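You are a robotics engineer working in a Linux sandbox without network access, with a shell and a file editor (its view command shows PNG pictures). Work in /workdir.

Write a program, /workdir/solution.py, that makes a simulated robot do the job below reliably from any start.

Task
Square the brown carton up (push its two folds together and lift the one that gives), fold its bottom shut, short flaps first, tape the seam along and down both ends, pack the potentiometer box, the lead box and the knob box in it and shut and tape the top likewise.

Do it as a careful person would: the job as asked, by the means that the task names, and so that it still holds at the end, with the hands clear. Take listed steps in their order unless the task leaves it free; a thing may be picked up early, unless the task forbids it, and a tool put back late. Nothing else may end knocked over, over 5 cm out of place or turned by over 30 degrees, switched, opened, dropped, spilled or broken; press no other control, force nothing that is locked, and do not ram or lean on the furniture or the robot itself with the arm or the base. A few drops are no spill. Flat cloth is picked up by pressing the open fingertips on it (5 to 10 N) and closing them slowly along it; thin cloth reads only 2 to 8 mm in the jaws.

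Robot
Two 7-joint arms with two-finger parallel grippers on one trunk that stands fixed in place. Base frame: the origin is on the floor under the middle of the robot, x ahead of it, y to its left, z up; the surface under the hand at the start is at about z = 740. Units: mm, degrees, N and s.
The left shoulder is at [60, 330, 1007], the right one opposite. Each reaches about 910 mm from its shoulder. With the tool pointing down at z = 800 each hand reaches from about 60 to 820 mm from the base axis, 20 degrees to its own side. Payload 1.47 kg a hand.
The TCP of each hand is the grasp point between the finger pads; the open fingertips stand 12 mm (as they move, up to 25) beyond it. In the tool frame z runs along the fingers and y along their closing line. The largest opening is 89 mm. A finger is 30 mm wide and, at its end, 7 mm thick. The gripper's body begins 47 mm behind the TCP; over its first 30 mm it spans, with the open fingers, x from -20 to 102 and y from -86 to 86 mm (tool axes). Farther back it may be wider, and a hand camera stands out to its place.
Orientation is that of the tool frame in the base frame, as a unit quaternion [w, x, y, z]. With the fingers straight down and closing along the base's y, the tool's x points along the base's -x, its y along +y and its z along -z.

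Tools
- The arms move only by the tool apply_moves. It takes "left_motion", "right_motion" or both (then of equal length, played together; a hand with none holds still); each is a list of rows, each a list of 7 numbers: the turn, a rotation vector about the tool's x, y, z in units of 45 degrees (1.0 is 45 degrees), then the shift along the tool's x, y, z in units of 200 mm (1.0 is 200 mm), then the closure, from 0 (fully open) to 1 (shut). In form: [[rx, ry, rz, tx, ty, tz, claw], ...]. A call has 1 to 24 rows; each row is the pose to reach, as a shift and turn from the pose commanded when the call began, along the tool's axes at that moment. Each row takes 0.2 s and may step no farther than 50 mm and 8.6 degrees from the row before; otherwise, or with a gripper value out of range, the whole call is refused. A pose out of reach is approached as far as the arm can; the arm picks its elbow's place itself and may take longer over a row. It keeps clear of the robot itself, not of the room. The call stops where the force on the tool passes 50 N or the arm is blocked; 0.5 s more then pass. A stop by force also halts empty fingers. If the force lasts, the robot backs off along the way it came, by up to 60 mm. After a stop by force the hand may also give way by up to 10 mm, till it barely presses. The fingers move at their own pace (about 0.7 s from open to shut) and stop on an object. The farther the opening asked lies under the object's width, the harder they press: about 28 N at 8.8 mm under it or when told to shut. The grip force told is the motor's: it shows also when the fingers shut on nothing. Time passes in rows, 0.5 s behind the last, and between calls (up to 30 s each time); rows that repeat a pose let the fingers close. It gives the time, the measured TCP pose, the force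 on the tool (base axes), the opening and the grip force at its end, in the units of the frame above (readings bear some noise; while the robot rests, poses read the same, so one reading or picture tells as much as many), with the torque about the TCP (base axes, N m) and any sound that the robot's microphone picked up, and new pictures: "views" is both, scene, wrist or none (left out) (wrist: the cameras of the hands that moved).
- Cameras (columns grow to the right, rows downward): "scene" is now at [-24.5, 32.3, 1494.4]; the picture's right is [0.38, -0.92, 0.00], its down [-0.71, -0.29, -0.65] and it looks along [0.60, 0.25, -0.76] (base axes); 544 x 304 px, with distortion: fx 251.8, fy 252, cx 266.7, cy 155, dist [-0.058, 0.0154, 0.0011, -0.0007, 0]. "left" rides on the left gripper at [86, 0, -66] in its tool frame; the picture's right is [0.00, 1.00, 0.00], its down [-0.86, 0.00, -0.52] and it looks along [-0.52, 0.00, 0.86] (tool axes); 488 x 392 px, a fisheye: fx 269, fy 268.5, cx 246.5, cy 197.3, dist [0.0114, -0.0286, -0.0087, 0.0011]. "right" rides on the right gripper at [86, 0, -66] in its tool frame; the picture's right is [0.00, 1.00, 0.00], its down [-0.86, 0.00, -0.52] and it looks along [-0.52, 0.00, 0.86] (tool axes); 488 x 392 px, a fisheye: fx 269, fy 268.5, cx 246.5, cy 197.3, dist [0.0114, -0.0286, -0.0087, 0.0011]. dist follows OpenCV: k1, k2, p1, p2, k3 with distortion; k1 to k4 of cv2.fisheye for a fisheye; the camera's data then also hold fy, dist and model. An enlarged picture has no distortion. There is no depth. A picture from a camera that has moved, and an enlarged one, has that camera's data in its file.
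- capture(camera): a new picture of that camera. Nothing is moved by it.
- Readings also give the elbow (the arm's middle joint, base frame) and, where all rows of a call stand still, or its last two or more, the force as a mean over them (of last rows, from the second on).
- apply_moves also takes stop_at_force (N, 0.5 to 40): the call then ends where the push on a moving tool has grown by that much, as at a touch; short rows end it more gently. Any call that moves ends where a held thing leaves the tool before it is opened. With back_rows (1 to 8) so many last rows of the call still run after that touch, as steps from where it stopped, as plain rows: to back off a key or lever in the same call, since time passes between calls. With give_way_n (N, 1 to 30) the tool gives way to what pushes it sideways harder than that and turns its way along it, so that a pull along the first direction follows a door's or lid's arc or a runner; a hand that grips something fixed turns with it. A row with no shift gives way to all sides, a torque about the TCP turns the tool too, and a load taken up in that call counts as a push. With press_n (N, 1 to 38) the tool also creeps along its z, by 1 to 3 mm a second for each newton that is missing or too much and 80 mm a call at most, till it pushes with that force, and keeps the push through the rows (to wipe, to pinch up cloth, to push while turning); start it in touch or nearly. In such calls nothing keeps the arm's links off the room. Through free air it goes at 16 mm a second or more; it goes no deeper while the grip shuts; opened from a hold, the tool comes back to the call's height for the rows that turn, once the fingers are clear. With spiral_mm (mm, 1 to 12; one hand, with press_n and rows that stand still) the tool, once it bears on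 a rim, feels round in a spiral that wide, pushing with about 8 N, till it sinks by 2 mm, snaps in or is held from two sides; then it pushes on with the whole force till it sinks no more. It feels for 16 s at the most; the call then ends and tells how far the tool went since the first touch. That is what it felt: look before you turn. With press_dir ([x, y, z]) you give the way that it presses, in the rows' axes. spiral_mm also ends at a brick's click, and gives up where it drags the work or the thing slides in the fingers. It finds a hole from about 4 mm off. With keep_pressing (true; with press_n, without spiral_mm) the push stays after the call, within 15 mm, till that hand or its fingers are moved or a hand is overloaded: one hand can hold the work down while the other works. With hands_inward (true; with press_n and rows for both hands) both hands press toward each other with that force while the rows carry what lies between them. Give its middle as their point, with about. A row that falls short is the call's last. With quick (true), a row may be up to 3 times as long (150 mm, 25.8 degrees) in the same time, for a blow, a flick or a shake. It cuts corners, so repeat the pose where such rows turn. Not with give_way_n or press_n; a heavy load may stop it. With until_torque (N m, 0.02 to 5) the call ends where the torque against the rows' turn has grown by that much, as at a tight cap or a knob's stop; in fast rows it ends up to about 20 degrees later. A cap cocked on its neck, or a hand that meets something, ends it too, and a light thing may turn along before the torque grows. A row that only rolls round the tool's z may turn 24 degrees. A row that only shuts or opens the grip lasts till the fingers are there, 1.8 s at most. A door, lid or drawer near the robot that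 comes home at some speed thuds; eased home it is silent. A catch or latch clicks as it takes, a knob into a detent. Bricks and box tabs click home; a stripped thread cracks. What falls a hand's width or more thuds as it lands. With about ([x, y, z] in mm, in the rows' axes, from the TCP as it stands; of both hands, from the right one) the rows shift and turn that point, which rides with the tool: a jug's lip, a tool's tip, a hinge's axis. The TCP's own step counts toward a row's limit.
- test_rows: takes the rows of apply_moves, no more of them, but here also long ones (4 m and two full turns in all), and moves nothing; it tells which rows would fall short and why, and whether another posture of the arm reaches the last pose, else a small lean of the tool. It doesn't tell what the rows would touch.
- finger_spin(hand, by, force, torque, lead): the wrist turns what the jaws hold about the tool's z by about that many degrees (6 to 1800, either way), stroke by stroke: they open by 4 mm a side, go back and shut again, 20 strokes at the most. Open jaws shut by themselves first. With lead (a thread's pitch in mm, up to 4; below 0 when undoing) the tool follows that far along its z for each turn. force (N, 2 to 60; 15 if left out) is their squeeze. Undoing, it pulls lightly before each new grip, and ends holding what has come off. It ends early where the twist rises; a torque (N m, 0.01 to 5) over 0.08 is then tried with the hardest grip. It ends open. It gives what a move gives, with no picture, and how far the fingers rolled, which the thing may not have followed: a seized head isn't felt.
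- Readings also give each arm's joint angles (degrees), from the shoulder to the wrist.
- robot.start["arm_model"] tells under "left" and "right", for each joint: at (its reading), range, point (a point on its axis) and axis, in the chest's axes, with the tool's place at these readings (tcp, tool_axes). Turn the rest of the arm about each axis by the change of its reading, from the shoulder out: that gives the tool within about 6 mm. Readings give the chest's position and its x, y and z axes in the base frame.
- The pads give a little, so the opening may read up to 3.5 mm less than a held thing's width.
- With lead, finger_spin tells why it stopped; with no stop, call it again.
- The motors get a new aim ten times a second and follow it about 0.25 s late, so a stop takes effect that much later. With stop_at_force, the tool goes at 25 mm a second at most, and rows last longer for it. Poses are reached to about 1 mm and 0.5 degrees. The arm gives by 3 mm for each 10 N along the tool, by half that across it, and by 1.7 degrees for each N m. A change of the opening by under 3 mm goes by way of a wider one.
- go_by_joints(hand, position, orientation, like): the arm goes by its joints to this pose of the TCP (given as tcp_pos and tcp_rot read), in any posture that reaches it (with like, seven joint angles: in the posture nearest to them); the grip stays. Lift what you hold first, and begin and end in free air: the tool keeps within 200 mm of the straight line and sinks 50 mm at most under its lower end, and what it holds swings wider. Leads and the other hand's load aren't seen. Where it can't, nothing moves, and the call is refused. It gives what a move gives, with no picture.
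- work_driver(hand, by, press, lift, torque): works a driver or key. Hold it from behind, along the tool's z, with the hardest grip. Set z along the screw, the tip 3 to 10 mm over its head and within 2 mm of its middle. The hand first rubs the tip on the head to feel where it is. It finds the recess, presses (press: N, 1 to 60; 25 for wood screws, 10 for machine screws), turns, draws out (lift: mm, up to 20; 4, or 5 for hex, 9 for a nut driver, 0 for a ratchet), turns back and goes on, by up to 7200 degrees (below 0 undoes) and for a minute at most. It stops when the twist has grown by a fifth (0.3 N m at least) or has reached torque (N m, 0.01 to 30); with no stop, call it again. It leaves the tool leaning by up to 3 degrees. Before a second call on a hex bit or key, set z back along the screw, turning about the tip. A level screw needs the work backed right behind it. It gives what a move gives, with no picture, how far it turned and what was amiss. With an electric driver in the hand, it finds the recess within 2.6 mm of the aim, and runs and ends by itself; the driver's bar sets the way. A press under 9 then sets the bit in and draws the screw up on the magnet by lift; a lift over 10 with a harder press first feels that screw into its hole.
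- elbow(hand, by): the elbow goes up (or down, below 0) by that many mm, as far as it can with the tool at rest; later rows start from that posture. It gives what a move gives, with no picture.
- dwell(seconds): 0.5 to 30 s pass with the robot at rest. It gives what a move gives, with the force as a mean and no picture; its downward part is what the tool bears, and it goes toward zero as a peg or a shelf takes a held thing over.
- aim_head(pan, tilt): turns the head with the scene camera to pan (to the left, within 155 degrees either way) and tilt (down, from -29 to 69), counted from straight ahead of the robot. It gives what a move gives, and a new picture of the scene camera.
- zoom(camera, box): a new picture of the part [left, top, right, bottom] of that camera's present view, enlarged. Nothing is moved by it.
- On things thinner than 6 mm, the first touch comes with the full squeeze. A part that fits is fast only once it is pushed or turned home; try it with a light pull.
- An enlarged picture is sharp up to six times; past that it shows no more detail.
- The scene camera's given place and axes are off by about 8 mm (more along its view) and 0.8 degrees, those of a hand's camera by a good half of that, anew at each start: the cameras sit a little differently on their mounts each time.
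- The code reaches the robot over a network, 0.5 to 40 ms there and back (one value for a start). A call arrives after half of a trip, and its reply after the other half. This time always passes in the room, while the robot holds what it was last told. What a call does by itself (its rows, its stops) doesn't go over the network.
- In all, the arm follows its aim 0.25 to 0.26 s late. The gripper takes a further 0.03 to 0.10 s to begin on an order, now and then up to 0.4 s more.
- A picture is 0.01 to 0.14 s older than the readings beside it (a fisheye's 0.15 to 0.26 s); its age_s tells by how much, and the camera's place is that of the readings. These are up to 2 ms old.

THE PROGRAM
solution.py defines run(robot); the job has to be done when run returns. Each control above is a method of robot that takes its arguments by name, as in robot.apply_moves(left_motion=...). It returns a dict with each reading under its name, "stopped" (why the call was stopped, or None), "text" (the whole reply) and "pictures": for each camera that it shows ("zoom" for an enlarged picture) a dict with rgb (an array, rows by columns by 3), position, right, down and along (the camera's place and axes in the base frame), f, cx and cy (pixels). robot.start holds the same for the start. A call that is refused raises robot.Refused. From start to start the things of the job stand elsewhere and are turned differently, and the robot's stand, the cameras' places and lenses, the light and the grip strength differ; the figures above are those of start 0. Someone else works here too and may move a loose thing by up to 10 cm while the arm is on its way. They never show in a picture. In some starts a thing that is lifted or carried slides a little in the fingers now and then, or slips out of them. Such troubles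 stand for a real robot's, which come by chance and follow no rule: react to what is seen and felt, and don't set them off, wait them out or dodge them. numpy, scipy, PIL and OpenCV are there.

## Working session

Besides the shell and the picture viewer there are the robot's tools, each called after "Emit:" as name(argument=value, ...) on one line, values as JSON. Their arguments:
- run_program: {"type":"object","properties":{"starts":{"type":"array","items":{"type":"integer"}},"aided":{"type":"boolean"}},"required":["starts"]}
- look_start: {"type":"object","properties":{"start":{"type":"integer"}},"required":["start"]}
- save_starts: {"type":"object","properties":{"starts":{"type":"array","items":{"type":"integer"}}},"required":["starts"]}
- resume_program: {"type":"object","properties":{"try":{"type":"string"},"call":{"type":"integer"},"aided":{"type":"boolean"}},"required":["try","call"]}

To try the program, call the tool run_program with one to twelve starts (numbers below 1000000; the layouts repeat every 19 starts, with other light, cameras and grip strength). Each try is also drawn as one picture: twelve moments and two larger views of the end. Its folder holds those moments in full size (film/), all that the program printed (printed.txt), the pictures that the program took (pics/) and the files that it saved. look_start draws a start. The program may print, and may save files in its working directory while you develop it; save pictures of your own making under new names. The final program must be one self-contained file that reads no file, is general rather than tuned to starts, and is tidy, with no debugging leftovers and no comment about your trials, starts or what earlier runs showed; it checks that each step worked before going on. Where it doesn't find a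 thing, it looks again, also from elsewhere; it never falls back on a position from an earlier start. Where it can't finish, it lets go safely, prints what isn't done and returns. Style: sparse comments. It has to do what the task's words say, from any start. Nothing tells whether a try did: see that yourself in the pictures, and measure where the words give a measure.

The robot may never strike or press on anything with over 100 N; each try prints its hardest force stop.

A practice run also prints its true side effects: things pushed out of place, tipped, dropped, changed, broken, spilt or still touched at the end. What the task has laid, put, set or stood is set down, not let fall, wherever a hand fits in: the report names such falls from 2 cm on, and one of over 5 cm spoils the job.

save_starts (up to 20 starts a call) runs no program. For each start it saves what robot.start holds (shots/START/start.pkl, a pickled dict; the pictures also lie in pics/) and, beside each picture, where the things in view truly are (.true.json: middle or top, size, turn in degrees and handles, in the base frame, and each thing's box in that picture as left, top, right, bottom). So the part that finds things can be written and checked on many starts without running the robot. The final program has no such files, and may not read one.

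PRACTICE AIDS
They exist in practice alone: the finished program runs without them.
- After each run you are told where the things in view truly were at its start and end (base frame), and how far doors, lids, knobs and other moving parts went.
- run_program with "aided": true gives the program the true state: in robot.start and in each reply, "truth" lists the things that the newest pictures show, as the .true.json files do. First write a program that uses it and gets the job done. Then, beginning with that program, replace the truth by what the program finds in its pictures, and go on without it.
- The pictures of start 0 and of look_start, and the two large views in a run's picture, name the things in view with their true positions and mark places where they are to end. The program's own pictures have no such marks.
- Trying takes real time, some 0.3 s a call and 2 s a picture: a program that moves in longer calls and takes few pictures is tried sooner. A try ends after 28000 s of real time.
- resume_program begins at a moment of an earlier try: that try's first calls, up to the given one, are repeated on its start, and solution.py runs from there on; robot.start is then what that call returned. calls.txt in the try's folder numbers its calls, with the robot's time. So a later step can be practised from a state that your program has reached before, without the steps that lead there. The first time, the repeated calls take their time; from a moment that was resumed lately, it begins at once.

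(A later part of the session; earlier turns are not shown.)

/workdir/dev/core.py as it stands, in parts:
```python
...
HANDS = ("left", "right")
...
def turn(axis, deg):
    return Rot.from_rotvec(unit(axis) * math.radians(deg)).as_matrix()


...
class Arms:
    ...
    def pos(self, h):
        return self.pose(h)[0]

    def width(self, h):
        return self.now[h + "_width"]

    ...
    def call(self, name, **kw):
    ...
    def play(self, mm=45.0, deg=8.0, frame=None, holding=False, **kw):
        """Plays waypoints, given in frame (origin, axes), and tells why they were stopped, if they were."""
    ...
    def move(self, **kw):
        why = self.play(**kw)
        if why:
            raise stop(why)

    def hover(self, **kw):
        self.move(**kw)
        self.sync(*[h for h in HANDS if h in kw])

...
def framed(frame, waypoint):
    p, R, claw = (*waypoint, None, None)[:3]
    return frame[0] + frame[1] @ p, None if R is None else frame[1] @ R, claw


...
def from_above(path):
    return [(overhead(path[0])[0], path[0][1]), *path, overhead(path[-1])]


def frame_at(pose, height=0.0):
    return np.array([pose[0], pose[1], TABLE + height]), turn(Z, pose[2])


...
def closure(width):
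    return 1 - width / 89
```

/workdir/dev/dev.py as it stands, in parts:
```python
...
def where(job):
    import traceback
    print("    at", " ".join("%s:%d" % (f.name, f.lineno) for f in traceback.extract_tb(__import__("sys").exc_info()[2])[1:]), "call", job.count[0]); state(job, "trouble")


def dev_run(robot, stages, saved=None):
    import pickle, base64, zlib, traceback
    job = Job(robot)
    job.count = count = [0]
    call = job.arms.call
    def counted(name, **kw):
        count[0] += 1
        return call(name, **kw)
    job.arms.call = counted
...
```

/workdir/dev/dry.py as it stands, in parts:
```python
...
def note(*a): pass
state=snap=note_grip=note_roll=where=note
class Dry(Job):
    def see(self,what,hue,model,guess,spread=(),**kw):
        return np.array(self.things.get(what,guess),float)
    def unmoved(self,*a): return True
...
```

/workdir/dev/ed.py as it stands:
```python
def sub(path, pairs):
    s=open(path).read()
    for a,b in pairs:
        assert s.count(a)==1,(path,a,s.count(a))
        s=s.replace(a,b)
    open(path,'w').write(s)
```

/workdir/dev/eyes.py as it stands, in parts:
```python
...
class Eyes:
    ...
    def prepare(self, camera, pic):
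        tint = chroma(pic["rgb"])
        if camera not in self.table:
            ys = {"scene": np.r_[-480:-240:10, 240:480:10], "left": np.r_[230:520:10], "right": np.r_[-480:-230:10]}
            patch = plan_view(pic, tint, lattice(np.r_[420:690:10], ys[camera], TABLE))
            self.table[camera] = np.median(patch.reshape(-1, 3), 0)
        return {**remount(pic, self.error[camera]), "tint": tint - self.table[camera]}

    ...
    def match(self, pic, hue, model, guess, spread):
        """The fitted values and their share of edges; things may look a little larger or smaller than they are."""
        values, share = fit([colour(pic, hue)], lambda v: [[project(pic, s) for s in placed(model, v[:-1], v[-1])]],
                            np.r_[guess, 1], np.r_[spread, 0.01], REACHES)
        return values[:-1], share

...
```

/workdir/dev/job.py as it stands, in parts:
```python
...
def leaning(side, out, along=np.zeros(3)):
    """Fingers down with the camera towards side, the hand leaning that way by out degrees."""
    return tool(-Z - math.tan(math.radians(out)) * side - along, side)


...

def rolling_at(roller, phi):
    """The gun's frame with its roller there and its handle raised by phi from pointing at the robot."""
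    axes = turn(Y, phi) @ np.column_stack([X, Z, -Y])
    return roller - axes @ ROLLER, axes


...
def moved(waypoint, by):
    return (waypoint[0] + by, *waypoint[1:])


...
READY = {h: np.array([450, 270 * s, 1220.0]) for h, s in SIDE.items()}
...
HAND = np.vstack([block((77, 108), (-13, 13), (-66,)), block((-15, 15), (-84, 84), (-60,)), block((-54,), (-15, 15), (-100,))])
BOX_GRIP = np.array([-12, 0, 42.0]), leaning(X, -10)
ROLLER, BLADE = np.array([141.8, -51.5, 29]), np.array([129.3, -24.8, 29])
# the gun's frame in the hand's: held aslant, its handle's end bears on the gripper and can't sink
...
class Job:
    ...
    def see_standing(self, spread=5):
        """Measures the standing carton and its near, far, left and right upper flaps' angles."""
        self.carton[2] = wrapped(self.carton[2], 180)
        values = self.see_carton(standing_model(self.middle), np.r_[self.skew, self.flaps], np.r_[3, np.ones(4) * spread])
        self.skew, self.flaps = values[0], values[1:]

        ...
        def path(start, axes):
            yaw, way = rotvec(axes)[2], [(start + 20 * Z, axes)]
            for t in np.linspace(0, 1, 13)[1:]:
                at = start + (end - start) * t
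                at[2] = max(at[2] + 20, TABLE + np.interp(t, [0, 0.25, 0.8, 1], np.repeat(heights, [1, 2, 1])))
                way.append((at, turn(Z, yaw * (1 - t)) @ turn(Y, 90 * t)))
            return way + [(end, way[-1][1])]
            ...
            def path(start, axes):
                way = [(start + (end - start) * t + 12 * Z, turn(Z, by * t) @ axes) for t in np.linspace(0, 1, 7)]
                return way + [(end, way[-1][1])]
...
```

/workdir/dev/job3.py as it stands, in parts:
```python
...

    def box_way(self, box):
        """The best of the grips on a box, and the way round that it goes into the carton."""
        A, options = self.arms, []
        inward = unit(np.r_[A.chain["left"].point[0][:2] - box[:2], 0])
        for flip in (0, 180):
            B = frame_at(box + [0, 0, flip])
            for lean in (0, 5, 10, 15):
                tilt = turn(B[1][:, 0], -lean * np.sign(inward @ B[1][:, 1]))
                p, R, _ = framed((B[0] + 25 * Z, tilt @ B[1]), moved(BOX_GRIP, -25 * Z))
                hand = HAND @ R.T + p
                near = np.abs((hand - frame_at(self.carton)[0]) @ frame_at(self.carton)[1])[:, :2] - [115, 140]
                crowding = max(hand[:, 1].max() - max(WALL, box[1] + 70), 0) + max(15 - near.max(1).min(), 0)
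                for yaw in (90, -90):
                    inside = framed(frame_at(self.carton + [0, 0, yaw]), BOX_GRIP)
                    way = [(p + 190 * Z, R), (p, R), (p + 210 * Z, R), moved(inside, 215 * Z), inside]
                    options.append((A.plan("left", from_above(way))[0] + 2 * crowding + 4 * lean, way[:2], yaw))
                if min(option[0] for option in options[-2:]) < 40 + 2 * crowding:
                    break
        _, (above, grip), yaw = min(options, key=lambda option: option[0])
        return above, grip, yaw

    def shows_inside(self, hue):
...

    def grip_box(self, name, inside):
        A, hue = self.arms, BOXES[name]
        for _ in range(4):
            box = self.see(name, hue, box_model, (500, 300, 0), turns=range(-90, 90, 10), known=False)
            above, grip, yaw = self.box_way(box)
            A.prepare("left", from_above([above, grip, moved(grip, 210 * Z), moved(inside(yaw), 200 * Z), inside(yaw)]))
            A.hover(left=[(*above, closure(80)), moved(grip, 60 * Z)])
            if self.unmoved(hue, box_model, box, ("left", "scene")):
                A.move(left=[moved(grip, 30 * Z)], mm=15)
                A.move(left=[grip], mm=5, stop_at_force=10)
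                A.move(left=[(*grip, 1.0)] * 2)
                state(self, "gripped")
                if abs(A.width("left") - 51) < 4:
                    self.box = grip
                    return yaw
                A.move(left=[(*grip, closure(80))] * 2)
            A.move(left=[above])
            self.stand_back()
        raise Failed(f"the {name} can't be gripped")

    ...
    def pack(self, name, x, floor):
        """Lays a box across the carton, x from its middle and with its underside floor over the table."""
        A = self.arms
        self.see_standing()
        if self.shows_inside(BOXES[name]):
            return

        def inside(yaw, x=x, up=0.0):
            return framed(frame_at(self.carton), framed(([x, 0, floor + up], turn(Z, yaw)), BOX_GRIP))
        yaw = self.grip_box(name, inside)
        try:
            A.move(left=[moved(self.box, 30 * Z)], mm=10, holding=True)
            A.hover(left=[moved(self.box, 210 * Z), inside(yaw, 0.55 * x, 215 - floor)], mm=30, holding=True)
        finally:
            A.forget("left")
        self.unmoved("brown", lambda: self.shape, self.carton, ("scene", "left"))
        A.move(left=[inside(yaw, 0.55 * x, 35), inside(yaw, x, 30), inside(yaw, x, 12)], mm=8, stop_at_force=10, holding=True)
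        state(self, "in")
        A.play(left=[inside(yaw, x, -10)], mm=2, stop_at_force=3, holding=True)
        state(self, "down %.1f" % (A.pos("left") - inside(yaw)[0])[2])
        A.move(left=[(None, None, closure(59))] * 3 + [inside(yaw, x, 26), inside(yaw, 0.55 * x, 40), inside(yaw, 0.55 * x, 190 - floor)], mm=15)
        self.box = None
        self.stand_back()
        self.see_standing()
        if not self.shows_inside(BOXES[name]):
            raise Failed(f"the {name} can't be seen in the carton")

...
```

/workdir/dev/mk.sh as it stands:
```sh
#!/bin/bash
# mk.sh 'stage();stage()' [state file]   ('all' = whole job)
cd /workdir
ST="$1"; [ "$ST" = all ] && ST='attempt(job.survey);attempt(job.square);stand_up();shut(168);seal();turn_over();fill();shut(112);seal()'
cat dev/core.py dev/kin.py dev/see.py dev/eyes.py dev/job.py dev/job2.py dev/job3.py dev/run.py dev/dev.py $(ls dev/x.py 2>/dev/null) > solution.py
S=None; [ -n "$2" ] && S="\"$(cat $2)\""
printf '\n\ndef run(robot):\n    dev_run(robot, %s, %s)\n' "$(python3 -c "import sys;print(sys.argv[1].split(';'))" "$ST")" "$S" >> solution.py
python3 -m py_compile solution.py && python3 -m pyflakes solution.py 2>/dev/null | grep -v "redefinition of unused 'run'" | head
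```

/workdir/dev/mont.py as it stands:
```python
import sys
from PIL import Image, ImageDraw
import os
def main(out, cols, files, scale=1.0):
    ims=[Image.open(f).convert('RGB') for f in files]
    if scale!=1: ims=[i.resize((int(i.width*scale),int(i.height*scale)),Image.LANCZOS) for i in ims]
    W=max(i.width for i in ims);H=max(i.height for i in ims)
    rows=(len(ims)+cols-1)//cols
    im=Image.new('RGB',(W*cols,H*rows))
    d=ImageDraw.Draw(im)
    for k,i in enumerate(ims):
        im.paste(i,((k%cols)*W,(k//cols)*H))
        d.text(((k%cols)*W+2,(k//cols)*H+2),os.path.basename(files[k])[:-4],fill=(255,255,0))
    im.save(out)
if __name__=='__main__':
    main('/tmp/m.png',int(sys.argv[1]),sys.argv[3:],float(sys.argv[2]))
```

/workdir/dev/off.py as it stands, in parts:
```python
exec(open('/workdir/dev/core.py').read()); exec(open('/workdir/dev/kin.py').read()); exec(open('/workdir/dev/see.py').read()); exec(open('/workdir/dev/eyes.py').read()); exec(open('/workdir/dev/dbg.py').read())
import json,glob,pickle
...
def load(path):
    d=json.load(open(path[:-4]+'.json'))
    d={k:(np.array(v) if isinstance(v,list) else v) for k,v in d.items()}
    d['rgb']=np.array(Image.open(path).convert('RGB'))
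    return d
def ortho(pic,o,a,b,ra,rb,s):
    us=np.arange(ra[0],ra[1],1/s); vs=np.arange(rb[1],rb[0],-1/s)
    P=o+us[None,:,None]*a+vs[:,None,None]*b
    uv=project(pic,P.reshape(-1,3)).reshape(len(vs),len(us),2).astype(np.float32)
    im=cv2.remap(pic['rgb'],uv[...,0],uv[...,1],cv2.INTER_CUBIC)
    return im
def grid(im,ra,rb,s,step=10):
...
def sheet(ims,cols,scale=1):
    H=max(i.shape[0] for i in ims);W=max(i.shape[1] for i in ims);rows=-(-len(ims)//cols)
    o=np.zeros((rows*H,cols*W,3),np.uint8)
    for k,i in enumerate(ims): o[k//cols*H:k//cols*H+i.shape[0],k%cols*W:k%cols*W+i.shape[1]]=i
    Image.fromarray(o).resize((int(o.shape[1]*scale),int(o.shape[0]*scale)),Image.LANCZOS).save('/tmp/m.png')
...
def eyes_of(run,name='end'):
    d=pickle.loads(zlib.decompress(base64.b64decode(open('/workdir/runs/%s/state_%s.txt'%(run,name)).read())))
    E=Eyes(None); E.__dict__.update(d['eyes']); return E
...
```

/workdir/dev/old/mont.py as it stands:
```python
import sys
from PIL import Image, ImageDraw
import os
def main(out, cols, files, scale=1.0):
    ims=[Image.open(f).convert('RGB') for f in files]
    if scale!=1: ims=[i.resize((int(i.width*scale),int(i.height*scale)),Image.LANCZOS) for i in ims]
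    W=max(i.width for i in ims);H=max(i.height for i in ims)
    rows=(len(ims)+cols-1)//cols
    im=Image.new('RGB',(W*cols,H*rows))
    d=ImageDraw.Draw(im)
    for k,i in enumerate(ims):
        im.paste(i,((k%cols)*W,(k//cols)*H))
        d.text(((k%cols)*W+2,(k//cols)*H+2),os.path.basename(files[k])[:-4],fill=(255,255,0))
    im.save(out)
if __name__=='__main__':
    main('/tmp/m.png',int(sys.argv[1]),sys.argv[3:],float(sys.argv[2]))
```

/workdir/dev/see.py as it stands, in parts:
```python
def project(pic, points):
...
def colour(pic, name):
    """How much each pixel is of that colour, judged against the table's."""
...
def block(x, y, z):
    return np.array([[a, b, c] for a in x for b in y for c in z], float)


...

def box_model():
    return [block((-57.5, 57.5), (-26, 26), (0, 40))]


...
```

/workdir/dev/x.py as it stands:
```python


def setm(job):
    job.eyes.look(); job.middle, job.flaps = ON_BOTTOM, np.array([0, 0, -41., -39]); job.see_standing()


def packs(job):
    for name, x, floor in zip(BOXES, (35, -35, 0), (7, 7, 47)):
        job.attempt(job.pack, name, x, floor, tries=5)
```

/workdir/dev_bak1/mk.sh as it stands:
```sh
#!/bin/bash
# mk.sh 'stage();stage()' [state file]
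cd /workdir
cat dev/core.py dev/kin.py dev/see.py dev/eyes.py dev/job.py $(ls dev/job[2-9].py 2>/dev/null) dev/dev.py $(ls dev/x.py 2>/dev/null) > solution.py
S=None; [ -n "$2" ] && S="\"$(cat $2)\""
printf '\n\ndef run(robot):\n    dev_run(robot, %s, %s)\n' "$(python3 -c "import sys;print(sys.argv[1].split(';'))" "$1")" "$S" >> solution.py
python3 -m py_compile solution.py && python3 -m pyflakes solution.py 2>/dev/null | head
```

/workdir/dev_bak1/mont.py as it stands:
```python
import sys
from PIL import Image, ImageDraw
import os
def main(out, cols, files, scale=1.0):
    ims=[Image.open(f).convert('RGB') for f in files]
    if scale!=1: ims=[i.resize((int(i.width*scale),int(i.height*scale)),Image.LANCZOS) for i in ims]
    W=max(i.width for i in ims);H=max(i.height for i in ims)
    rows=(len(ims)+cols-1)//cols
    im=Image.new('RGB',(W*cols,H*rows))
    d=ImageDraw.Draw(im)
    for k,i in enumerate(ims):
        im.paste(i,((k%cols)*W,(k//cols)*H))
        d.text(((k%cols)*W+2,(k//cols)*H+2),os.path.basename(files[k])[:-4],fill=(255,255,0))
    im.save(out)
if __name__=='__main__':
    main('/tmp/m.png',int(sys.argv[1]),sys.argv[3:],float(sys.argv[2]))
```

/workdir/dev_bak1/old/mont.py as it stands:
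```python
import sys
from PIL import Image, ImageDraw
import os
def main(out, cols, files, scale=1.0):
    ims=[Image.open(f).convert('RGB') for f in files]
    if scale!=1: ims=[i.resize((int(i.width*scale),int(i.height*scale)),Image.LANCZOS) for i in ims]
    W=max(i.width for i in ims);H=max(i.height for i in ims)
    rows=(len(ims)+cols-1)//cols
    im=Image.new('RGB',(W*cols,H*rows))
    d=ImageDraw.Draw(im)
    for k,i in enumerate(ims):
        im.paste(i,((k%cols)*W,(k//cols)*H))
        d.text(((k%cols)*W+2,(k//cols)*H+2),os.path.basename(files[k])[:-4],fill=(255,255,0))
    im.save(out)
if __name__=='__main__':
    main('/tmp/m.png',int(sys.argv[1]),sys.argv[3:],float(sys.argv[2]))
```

View /workdir/runs/054_start3/film.png

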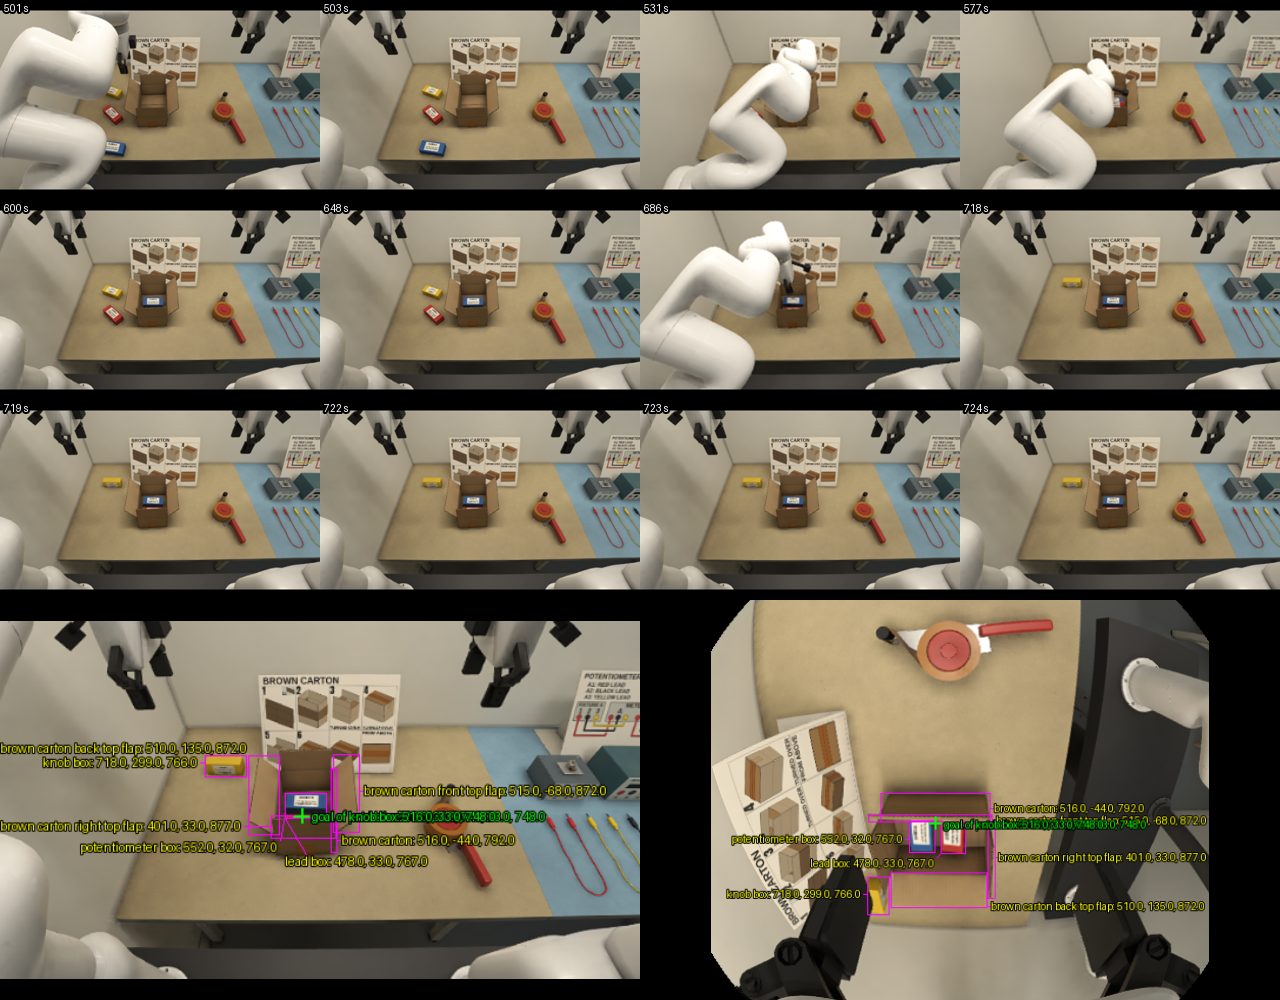

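```bash
cd /workdir; python3 - <<'E'
import sys; sys.path.insert(0,'dev')
from ed import sub
sub('dev/see.py',[('''def box_model():
    return [block((-57.5, 57.5), (-26, 26), (0, 40))]''','''def box_model(height):
    """A box that lies flat (40 high) or on its narrow side (52)."""
    return [block((-57, 57), (height / 2 - 45.5, 45.5 - height / 2), (0, height - 0.5))]''')])
sub('dev/job.py',[("BOX_GRIP = np.array([-12, 0, 42.0]), leaning(X, -10)\n",""),
("def rolling_at(",'''def box_grip(height):
    return np.array([-10, 0, height + 2.0]), leaning(X, -10)


def rolling_at(''')])
sub('dev/job3.py',[
("    def box_way(self, box):","    def box_way(self, box, height):"),
("moved(BOX_GRIP, -25 * Z)","moved(box_grip(height), -25 * Z)"),
("[0, 0, yaw]), BOX_GRIP)","[0, 0, yaw]), box_grip(height))"),
("    def grip_box(self, name, inside):\n","    def grip_box(self, name):\n        \"\"\"Grips a box, and gives its height and the way round that it goes into the carton.\"\"\"\n"),
("""            box = self.see(name, hue, box_model, (500, 300, 0), turns=range(-90, 90, 10), known=False)
            above, grip, yaw = self.box_way(box)
            A.prepare("left", from_above([above, grip, moved(grip, 210 * Z), moved(inside(yaw), 200 * Z), inside(yaw)]))
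            A.hover(left=[(*above, closure(80)), moved(grip, 60 * Z)])
            if self.unmoved(hue, box_model, box, ("left", "scene")):
                A.move(left=[moved(grip, 30 * Z)], mm=15)
                A.move(left=[grip], mm=5, stop_at_force=10)
""","""            *box, height = self.see(name, hue, box_model, (500, 300, 0, 46), [5], turns=range(-90, 90, 10), known=False)
            height = 40 if height < 46 else 52
            box = self.see(name, hue, lambda: box_model(height), box)
            way, yaw = self.box_way(box, height)
            above, grip = way[:2]
            A.prepare("left", from_above(way))
            A.hover(left=[(*above, closure(80)), moved(grip, 60 * Z)])
            A.move(left=[moved(grip, 36 * Z)], mm=12)
            if self.unmoved(hue, lambda: box_model(height), box, ("left", "scene")):
                A.move(left=[grip], mm=5, stop_at_force=8)
"""),
("""abs(A.width("left") - 51) < 4:
                    self.box = grip
                    return yaw""","""abs(A.width("left") + height - 91) < 4:
                    self.box = grip
                    return height, yaw"""),
("4 * lean, way[:2], yaw))","4 * lean, way, yaw))"),
("""        _, (above, grip), yaw = min(options, key=lambda option: option[0])
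        return above, grip, yaw
""","""        return min(options, key=lambda option: option[0])[1:]
"""),
("""
        def inside(yaw, x=x, up=0.0):
            return framed(frame_at(self.carton), framed(([x, 0, floor + up], turn(Z, yaw)), BOX_GRIP))
        yaw = self.grip_box(name, inside)
""","""        height, yaw = self.grip_box(name)

        def inside(share, up):
            return framed(frame_at(self.carton), framed(([share * x, 0, floor + up], turn(Z, yaw)), box_grip(height)))
"""),
("inside(yaw, 0.55 * x, 215 - floor)","inside(0.8, 215 - floor)"),
("""        self.unmoved("brown", lambda: self.shape, self.carton, ("scene", "left"))
        A.move(left=[inside(yaw, 0.55 * x, 35), inside(yaw, x, 30), inside(yaw, x, 12)], mm=8, stop_at_force=10, holding=True)
        state(self, "in")
        A.play(left=[inside(yaw, x, -10)], mm=2, stop_at_force=3, holding=True)
        state(self, "down %.1f" % (A.pos("left") - inside(yaw)[0])[2])
        A.move(left=[(None, None, closure(59))] * 3 + [inside(yaw, x, 26), inside(yaw, 0.55 * x, 40), inside(yaw, 0.55 * x, 190 - floor)], mm=15)
""","""        if not self.unmoved("brown", lambda: self.shape, self.carton, ("scene", "left")):
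            note(self, "carton moved?", [])
        A.move(left=[inside(0.8, 65), inside(1, 50), inside(1, 28)], mm=8, stop_at_force=10, holding=True)
        state(self, "in"); peep(self, "left")
        A.play(left=[inside(1, -10)], mm=3, stop_at_force=4, holding=True)
        state(self, "down %.1f" % (A.pos("left") - inside(1, 0)[0])[2])
        A.move(left=[(None, None, closure(99 - height))] * 3 + [inside(1, 35), inside(0.8, 55), inside(0.8, 190 - floor)], mm=15)
"""),
("(35, -35, 0)","(36, -38, 0)"),
])
sub('dev/x.py',[("(35, -35, 0)","(36, -38, 0)")])
sub('dev/dev.py',[("""state(job, "trouble")
""","""state(job, "trouble")
    if job.carton is not None:
        F = frame_at(job.carton)
        print("    hands in carton's frame", *[np.round(F[1].T @ (job.arms.pos(h) - F[0])) for h in HANDS])
    for c in ("scene", *HANDS):
        cv2.imwrite("trouble_%03d_%s.png" % (job.count[0], c), job.arms.call("capture", camera=c)["pictures"][c]["rgb"][..., ::-1])


def peep(job, c):
    cv2.imwrite("peep_%03d_%s.png" % (job.count[0], c), job.arms.call("capture", camera=c)["pictures"][c]["rgb"][..., ::-1])
""")])
sub('dev/dry.py',[("note_roll=where=note","note_roll=where=peep=note"),("return np.array(self.things.get(what,guess),float)","return np.r_[self.things.get(what,guess),40][:len(guess)]")])
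E
cat > /tmp/t.py <<'E'
exec(open('/workdir/dev/off.py').read())
np.set_printoptions(precision=1,suppress=True)
E=eyes_of('054_start3','1_packs')
class A:
    def __init__(s,fs): s.fs=fs
import os
fs=sorted(glob.glob('runs/054_start3/pics/*_zoom.png'))
for f in fs:
    pic=E.prepare('scene',load(f))
    if pic['position'][2]<1400: continue
    for hue in ('yellow','red','blue'):
        if colour(pic,hue).mean()>0.08:
            for g in ([718,299,-93],[639,287,66],[473,255,46],[278,224,82]):
                if inside(pic,project(pic,np.array([g[0],g[1],760.]))[0],80):
                    v,s=E.match(pic,hue,box_model,np.r_[np.array(g)+[4,-3,4],46.],[60,60,30,5]); print(f[-12:],hue,v,'%.2f'%s)
E
python3 /tmp/t.py | awk '!s[$2 $3]++' | head; python3 dev/dry.py 3 '[(515,35)]' 2>&1 | grep fill
```

```text
360_zoom.png blue [279.8 223.2  81.8  40.2] 0.93
386_zoom.png red [474.1 255.8  46.4  39.8] 0.91
412_zoom.png red [473.3 252.8  46.4  39.8] 0.91
437_zoom.png red [473.9 250.   46.5  39.8] 0.91
fill         j4 167
fill         wall 438 lim 107 754 miss   1 gap  74 mast 147 low 1025 sink 1080 step 18  120s 47 calls 
```

```bash
cd /workdir; python3 - <<'E'
import sys; sys.path.insert(0,'dev')
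from ed import sub
sub('dev/job3.py',[
("""            A.hover(left=[moved(self.box, 210 * Z), inside(0.8, 215 - floor)], mm=30, holding=True)
""","""            A.hover(left=[moved(self.box, 210 * Z), inside(0.8, 215 - floor)], mm=30, holding=True)
            if not self.unmoved("brown", lambda: self.shape, self.carton, ("scene", "left")):
                A.move(left=[(READY["left"] - 100 * Z,)], mm=30, holding=True)
                self.see_standing()
                A.hover(left=[inside(0.8, 215 - floor)], mm=30, holding=True)
"""),
("""        if not self.unmoved("brown", lambda: self.shape, self.carton, ("scene", "left")):
            note(self, "carton moved?", [])
""",""),
])
E
sed -i 's/mean()>0.08/mean()>0.02/; s/for hue in (.*/for hue in ("yellow",):/' /tmp/t.py; python3 /tmp/t.py | head -4;  dev/mk.sh 'setm(job);packs(job);shut(112);seal()' runs/049_start3/state_end.txt
```

```text
462_zoom.png yellow [638.7 284.5  66.5  40.1] 0.91
475_zoom.png yellow [717.8 296.8 -92.8  51.1] 0.91
476_zoom.png yellow [717.8 297.1 -92.8  51. ] 0.91
477_zoom.png yellow [717.8 297.1 -92.7  51.1] 0.91
```

Emit:
resume_program(try="049_start3", call=307, aided=true)

```text
start 3: the program ran to its end; ended at 738 s after 277 calls; force stops 0; side effects: none; picture: runs/055_start3/film.png
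truly, at the start (base frame, mm): brown carton middle [418.0, 37.0, 742.0], turned -90.0 degrees; potentiometer box middle [280.0, 212.0, 760.0], turned 80.0 degrees; brown carton inside top [373.0, 37.0, 818.0], turned -90.0 degrees; lead box middle [473.0, 255.0, 760.0], turned 47.0 degrees; knob box middle [639.0, 287.0, 760.0], turned -114.0 degrees; brown carton left top flap middle [503.0, 73.0, 748.0], turned to 0.0 degrees (shut 90.0, open 0.0); brown carton front top flap middle [507.0, 37.0, 742.0], turned to 0.0 degrees (shut 90.0, open 0.0); brown carton left wall middle [418.0, 73.0, 748.0], turned to 2.0 degrees (shut 90.0, open 0.0); brown carton back top flap middle [507.0, -113.0, 751.0], turned to 0.0 degrees (shut 90.0, open 0.0); brown carton back wall middle [418.0, -112.0, 751.0], turned to 178.0 degrees (shut 90.0, open 0.0); brown carton left bottom flap middle [333.0, 73.0, 748.0], turned to 0.0 degrees (shut 90.0, open 0.0); brown carton front bottom flap middle [329.0, 37.0, 742.0], turned to 0.0 degrees (shut 90.0, open 0.0); brown carton back bottom flap middle [329.0, -112.0, 751.0], turned to 0.0 degrees (shut 90.0, open 0.0); carton leaflet middle [797.0, -38.0, 873.0], turned -90.0 degrees; red tape gun middle [447.0, -374.0, 769.0], turned 10.0 degrees
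truly, at the end (base frame, mm): brown carton middle [519.0, -44.0, 792.0], turned 180.0 degrees; knob box middle [517.0, 35.0, 806.0], turned -89.0 degrees; brown carton back top flap middle [513.0, 83.0, 871.0], turned to 42.9 degrees (shut 90.0, open 0.0); brown carton front top flap middle [519.0, -15.0, 867.0], turned to 51.1 degrees (shut 90.0, open 0.0); brown carton right top flap middle [442.0, 34.0, 840.0], turned to 88.5 degrees (shut 90.0, open 0.0)
truly, parts that move: brown carton left top flap turns from 90 (shut) to 0 (open) degrees: 0 at the start, 0 to 98.9 on the way, 88.7 at the end; brown carton front top flap turns from 90 (shut) to 0 (open) degrees: 0 at the start, -39.8 to 87.9 on the way, 51.1 at the end; brown carton left wall turns from 90 (shut) to 0 (open) degrees: 2 at the start, 2 to 87.4 on the way, 87.4 at the end; brown carton back top flap turns from 90 (shut) to 0 (open) degrees: 0 at the start, -41.3 to 87.7 on the way, 42.9 at the end; brown carton back wall turns from 90 (shut) to 0 (open) degrees: 178 at the start, 92.5 to 178 on the way, 92.5 at the end; brown carton left bottom flap turns from 90 (shut) to 0 (open) degrees: 0 at the start, 0 to 89.8 on the way, 89.7 at the end; brown carton front bottom flap turns from 90 (shut) to 0 (open) degrees: 0 at the start, 0 to 90.1 on the way, 90 at the end; brown carton back bottom flap turns from 90 (shut) to 0 (open) degrees: 0 at the start, 0 to 90 on the way, 90 at the end
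196 pick_gun:1134 grip_gun:1115 see_gun:1109 see:775 call 469
  trouble t=727 l e[0, 0, 0] F[0.6, 0.5, 0.6] w89 r e[0, 0, 0] F[0.6, 0.4, -0.2] w60
    hands in carton's frame [-65. 238. 480.] [ -63. -302.  480.]
carton [514.8, 31.8, -0.3, 2.7, 90.0, 90.0, 41.8, 50.8] btf=43 ftf=51 rtf=88 [0.73]
Trouble: the tape gun can't be seen as expected
    at tape:1244 lay_tape:1196 pick_gun:1134 grip_gun:1115 see_gun:1109 see:775 call 489
  trouble t=727 l e[0, 0, 0] F[0.6, 0.5, 0.6] w89 r e[0, 0, 0] F[0.6, 0.4, -0.2] w60
    hands in carton's frame [-66. 238. 480.] [ -63. -302.  480.]
carton [514.8, 31.8, -0.2, 2.5, 90.0, 90.0, 41.9, 50.6] btf=43 ftf=51 rtf=88 [0.72]
Trouble: the tape gun can't be seen as expected
    at tape:1244 lay_tape:1196 pick_gun:1134 grip_gun:1115 see_gun:1109 see:775 call 508
  trouble t=727 l e[0, 0, 0] F[0.6, 0.5, 0.6] w89 r e[0, 0, 0] F[0.6, 0.4, -0.2] w60
    hands in carton's frame [-66. 238. 480.] [ -64. -302.  480.]
carton [514.8, 31.8, -0.3, 2.7, 90.0, 90.0, 41.9, 50.8] btf=43 ftf=51 rtf=88 [0.72]
Trouble: the tape gun can't be seen as expected
    at tape:1244 lay_tape:1196 pick_gun:1134 grip_gun:1115 see_gun:1109 see:775 call 527
  trouble t=727 l e[0, 0, 0] F[0.6, 0.5, 0.6] w89 r e[0, 0, 0] F[0.6, 0.4, -0.2] w60
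    hands in carton's frame [-66. 238. 480.] [ -63. -302.  480.]
Trouble: the tape gun can't be seen as expected
    at return_gun:1185 see_gun:1109 see:775 call 545
  trouble t=727 l e[0, 0, 0] F[0.6, 0.5, 0.6] w89 r e[0, 0, 0] F[0.6, 0.4, -0.2] w60
    hands in carton's frame [-66. 238. 480.] [ -63. -302.  480.]
Trouble: the tape gun can't be seen as expected
    at return_gun:1185 see_gun:1109 see:775 call 563
  trouble t=727 l e[0, 0, 0] F[0.6, 0.5, 0.6] w89 r e[0, 0, 0] F[0.6, 0.4, -0.2] w60
    hands in carton's frame [-66. 238. 480.] [ -63. -302.  480.]
Trouble: the tape gun can't be seen as expected
    at return_gun:1185 see_gun:1109 see:775 call 581
  trouble t=727 l e[0, 0, 0] F[0.6, 0.5, 0.6] w89 r e[0, 0, 0] F[0.6, 0.4, -0.2] w60
    hands in carton's frame [-66. 238. 480.] [ -63. -302.  480.]
FAILED ['File "solution.py", line 738, in attempt', 'File "solution.py", line 1185, in return_gun', 'File "solution.py", line 1109, in see_gun', 'File "solution.py", line 775, in see'] <run_path>.Failed: the tape gun can't be seen as expected
  failed t=727 l e[0, 0, 0] F[0.6, 0.5, 0.6] w89 r e[0, 0, 0] F[0.6, 0.4, -0.2] w60
[ 125.9   15.5 -130.6   83.7   12.   106.1   87.6] [ 12.7  -8.7  -3.4  84.   -0.5 104.9  99.3]
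```

```bash
cd /workdir; sed -n '1,/can.t be seen/p' runs/055_start3/printed.txt | grep -v "^carton\|^inside" | cut -c1-190; ls runs/055_start3/*.png | grep -v fit_ | tr '\n' ' '; python3 dev/mont.py 3 1 $(ls runs/055_start3/trouble_*scene.png | head -2) $(ls runs/055_start3/trouble_*right.png | head -2) $(ls runs/055_start3/peep* | head -2)
```

```text
== 0_setm: call 308 t=503
== 1_packs: call 310 t=503
potentiometer box [279.9, 223.2, 81.8, 40.2] true [278.0, 224.0, 760.0] 82.0 [0.93]
potentiometer box [279.8, 223.3, 81.8] true [278.0, 224.0, 760.0] 82.0 [0.93]
unmoved? left 0.92 [-1.5, 0.9, -0.3] [0.92]
  gripped t=519 l e[1, -2, 2] F[0.5, 0.4, -0.5] w52 r e[1, 1, 0] F[-0.1, 0.4, 1.3] w89
unmoved? scene 0.48 [-0.0, 0.1, 0.1] [0.48]
  in t=533 l e[0, -2, -2] F[0.3, -0.3, -1.5] w52 r e[1, 1, 0] F[0.0, 0.1, 0.3] w89
  down 2.4 t=535 l e[0, 0, 0] F[0.4, 0.7, -0.6] w52 r e[1, 1, 0] F[0.0, -0.6, 0.1] w89
lead box [474.1, 255.7, 46.4, 39.8] true [473.0, 258.0, 760.0] 46.0 [0.91]
lead box [473.9, 255.7, 46.5] true [473.0, 258.0, 760.0] 46.0 [0.91]
unmoved? left 0.90 [-1.1, 3.8, -0.3] [0.90]
  gripped t=562 l e[5, 0, -2] F[-0.6, -0.4, -0.1] w51 r e[1, 1, 0] F[0.3, 0.5, -0.1] w89
unmoved? scene 0.44 [-0.2, 0.2, 0.1] [0.44]
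  in t=574 l e[0, 1, 0] F[0.7, 0.1, -0.9] w51 r e[1, 1, 0] F[-0.8, -0.6, -0.2] w89
  down 5.3 t=577 l e[0, 0, 0] F[0.9, 0.9, -0.1] w51 r e[1, 1, 0] F[-0.4, 0.5, -0.7] w89
knob box [638.7, 284.5, 66.5, 40.1] true [639.0, 287.0, 760.0] -114.0 [0.91]
knob box [638.8, 284.5, 66.5] true [639.0, 287.0, 760.0] -114.0 [0.91]
unmoved? left 0.92 [-0.3, 4.7, -0.3] [0.92]
  gripped t=602 l e[0, -1, 0] F[-0.5, 0.7, 3.0] w51 r e[0, 1, 0] F[0.2, 0.2, -0.2] w89
unmoved? scene 0.56 [-0.0, 0.1, 0.0] [0.56]
  in t=613 l e[1, 1, 1] F[-0.2, 0.5, -1.7] w51 r e[1, 1, 0] F[0.6, -0.1, -0.6] w89
  down -1.0 t=616 l e[0, 0, 0] F[-0.2, -0.1, 1.1] w51 r e[1, 1, 0] F[0.1, -0.6, -0.2] w89
== 2_shut112: call 388 t=625
unmoved? scene 0.42 [0.0, 0.0, -0.0] [0.42]
  short t=646 l e[0, -2, 6] F[-2.6, -0.5, 4.1] w0 r e[2, 1, 3] F[0.8, 1.8, 3.7] w0
    carton [] true [516.  33. 792.] front [519. -44.] yaw 180.0 bbf=90 btf=-41 bw=93 ftf=-40 lbf=90 ltf=99 lw=87 rbf=90 rtf=104 rw=87 [0.42]
unmoved? scene 0.51 [0.1, -0.1, 0.0] [0.51]
  tucked t=684 l e[1, -1, -1] F[-0.3, -0.3, 3.5] w90 r e[0, 4, 6] F[2.0, 2.3, 8.5] w0
    carton [] true [516.  33. 792.] front [519. -44.] yaw 180.0 bbf=90 btf=-41 bw=93 fbf=90 ftf=84 lbf=90 ltf=96 lw=87 rbf=90 rtf=94 rw=87 [0.51]
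  long t=697 l e[3, -6, 4] F[-0.4, -2.2, 7.3] w0 r e[0, 3, 4] F[0.6, 0.4, 5.5] w0
    carton [] true [516.   32.5 792. ] front [519. -44.] yaw 180.0 bbf=90 btf=88 bw=93 fbf=90 ftf=88 lbf=90 ltf=90 lw=87 rbf=90 rtf=90 rw=87 [0.51]
== 7_seal: call 418 t=704
tape gun [448.1, -368.8, 10.4] [0.65]
unmoved? right 0.32 [0.0, -1.0, 0.2] [0.32]
  gripped t=715 l e[0, 0, 0] F[0.4, -0.1, -0.3] w89 r e[-1, -2, 1] F[0.3, -0.6, 0.6] w22
Trouble: a move was stopped: stopped in row 7 (right hand): the held thing left the tool; the commanded pose is now the measured one
    at tape:1244 lay_tape:1196 pick_gun:1138 move:189 call 429
  trouble t=722 l e[0, 0, 0] F[0.5, -0.4, -0.4] w89 r e[0, 0, 0] F[0.0, 0.2, 0.1] w0
    hands in carton's frame [-66. 238. 480.] [ -38. -352.  341.]
Trouble: the tape gun can't be seen as expected
runs/055_start3/film.png runs/055_start3/peep_328_left.png runs/055_start3/peep_355_left.png runs/055_start3/peep_380_left.png runs/055_start3/trouble_429_scene.png runs/055_start3/trouble_430_left.png runs/055_start3/trouble_431_right.png runs/055_start3/trouble_450_scene.png runs/055_start3/trouble_451_left.png runs/055_start3/trouble_452_right.png runs/055_start3/trouble_469_scene.png runs/055_start3/trouble_470_left.png runs/055_start3/trouble_471_right.png runs/055_start3/trouble_489_scene.png runs/055_start3/trouble_490_left.png runs/055_start3/trouble_491_right.png runs/055_start3/trouble_508_scene.png runs/055_start3/trouble_509_left.png runs/055_start3/trouble_510_right.png runs/055_start3/trouble_527_scene.png runs/055_start3/trouble_528_left.png runs/055_start3/trouble_529_right.png runs/055_start3/trouble_545_scene.png runs/055_start3/trouble_546_left.png runs/055_start3/trouble_547_right.png runs/055_start3/trouble_563_scene.png runs/055_start3/trouble_564_left.png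 runs/055_start3/trouble_565_right.png runs/055_start3/trouble_581_scene.png runs/055_start3/trouble_582_left.png runs/055_start3/trouble_583_right.png 
```

View /tmp/m.png

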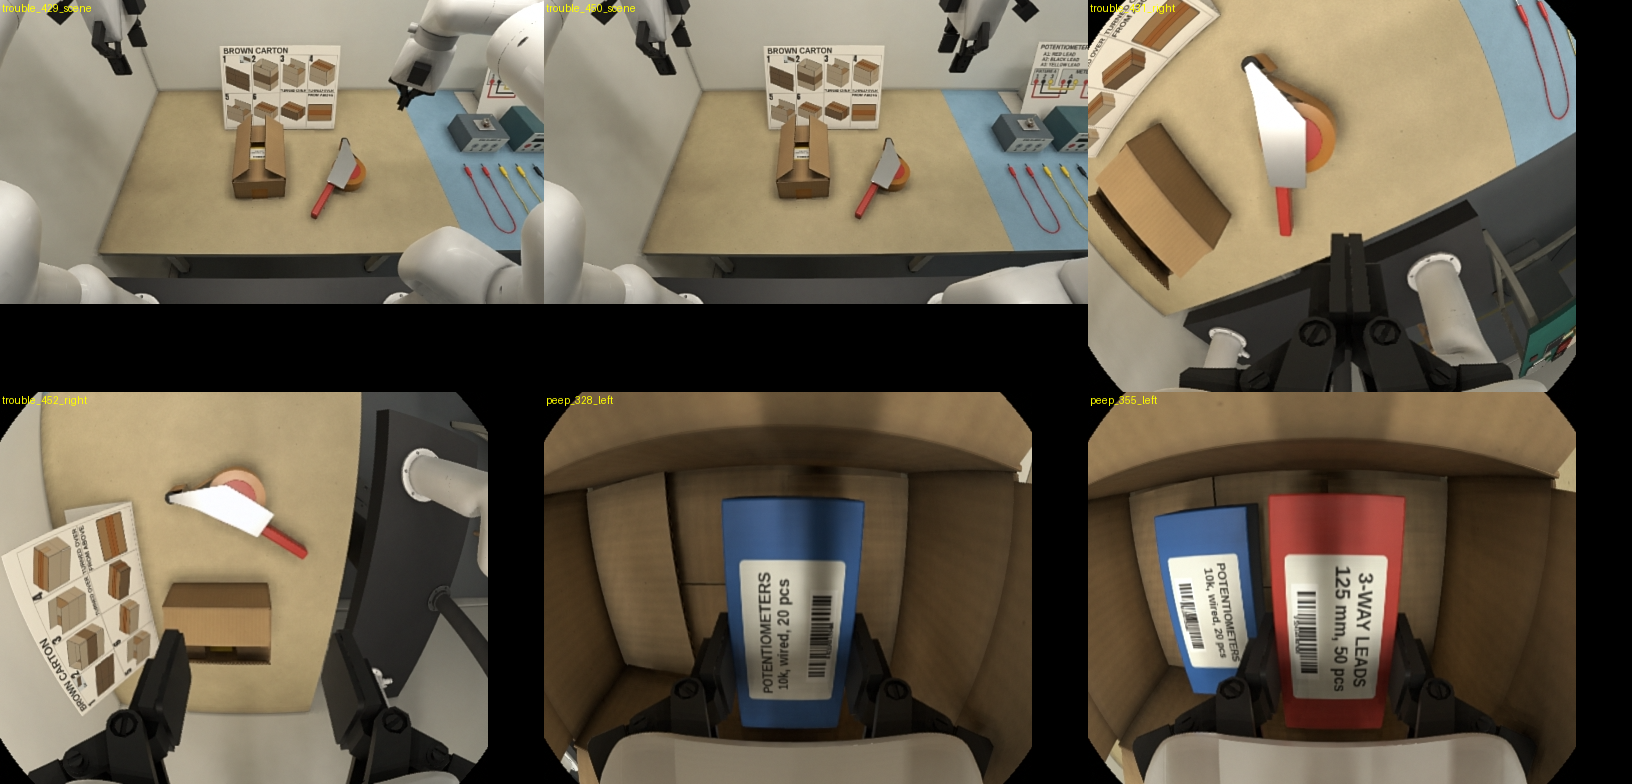

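```bash
cd /workdir
cat > /tmp/t.py <<'E'
exec(open('/workdir/dev/off.py').read())
np.set_printoptions(precision=1,suppress=True)
E=eyes_of('055_start3','7_seal')
fs=sorted(glob.glob('runs/055_start3/pics/*.png'))[-14:]
ims=[]
for f in fs:
    p=load(f); cam='scene' if p['position'][2]>1400 else 'left' if p['position'][1]>0 else 'right'
    print(f[-14:],cam,round(float(p['f'])))
    if cam!='left' and p['f']>400 and len(ims)<4:
        pic=E.prepare(cam,p); ra,rb=(280,640),(-330,-130)
        im=ortho(pic,np.array([0,0,798.]),X,Y,ra,rb,2.4); ims.append(grid(im,ra,rb,2.4,20))
sheet(ims,2)
E
python3 /tmp/t.py
```

```text
s/621_left.png left 269
s/622_left.png left 269
s/623_zoom.png left 1254
s/624_left.png left 269
s/625_zoom.png left 1278
s/626_left.png left 269
s/627_zoom.png left 1120
/628_right.png right 269
/629_right.png right 269
s/630_zoom.png right 670
/631_scene.png scene 271
s/632_left.png left 269
/633_right.png right 269
/634_scene.png scene 271
```

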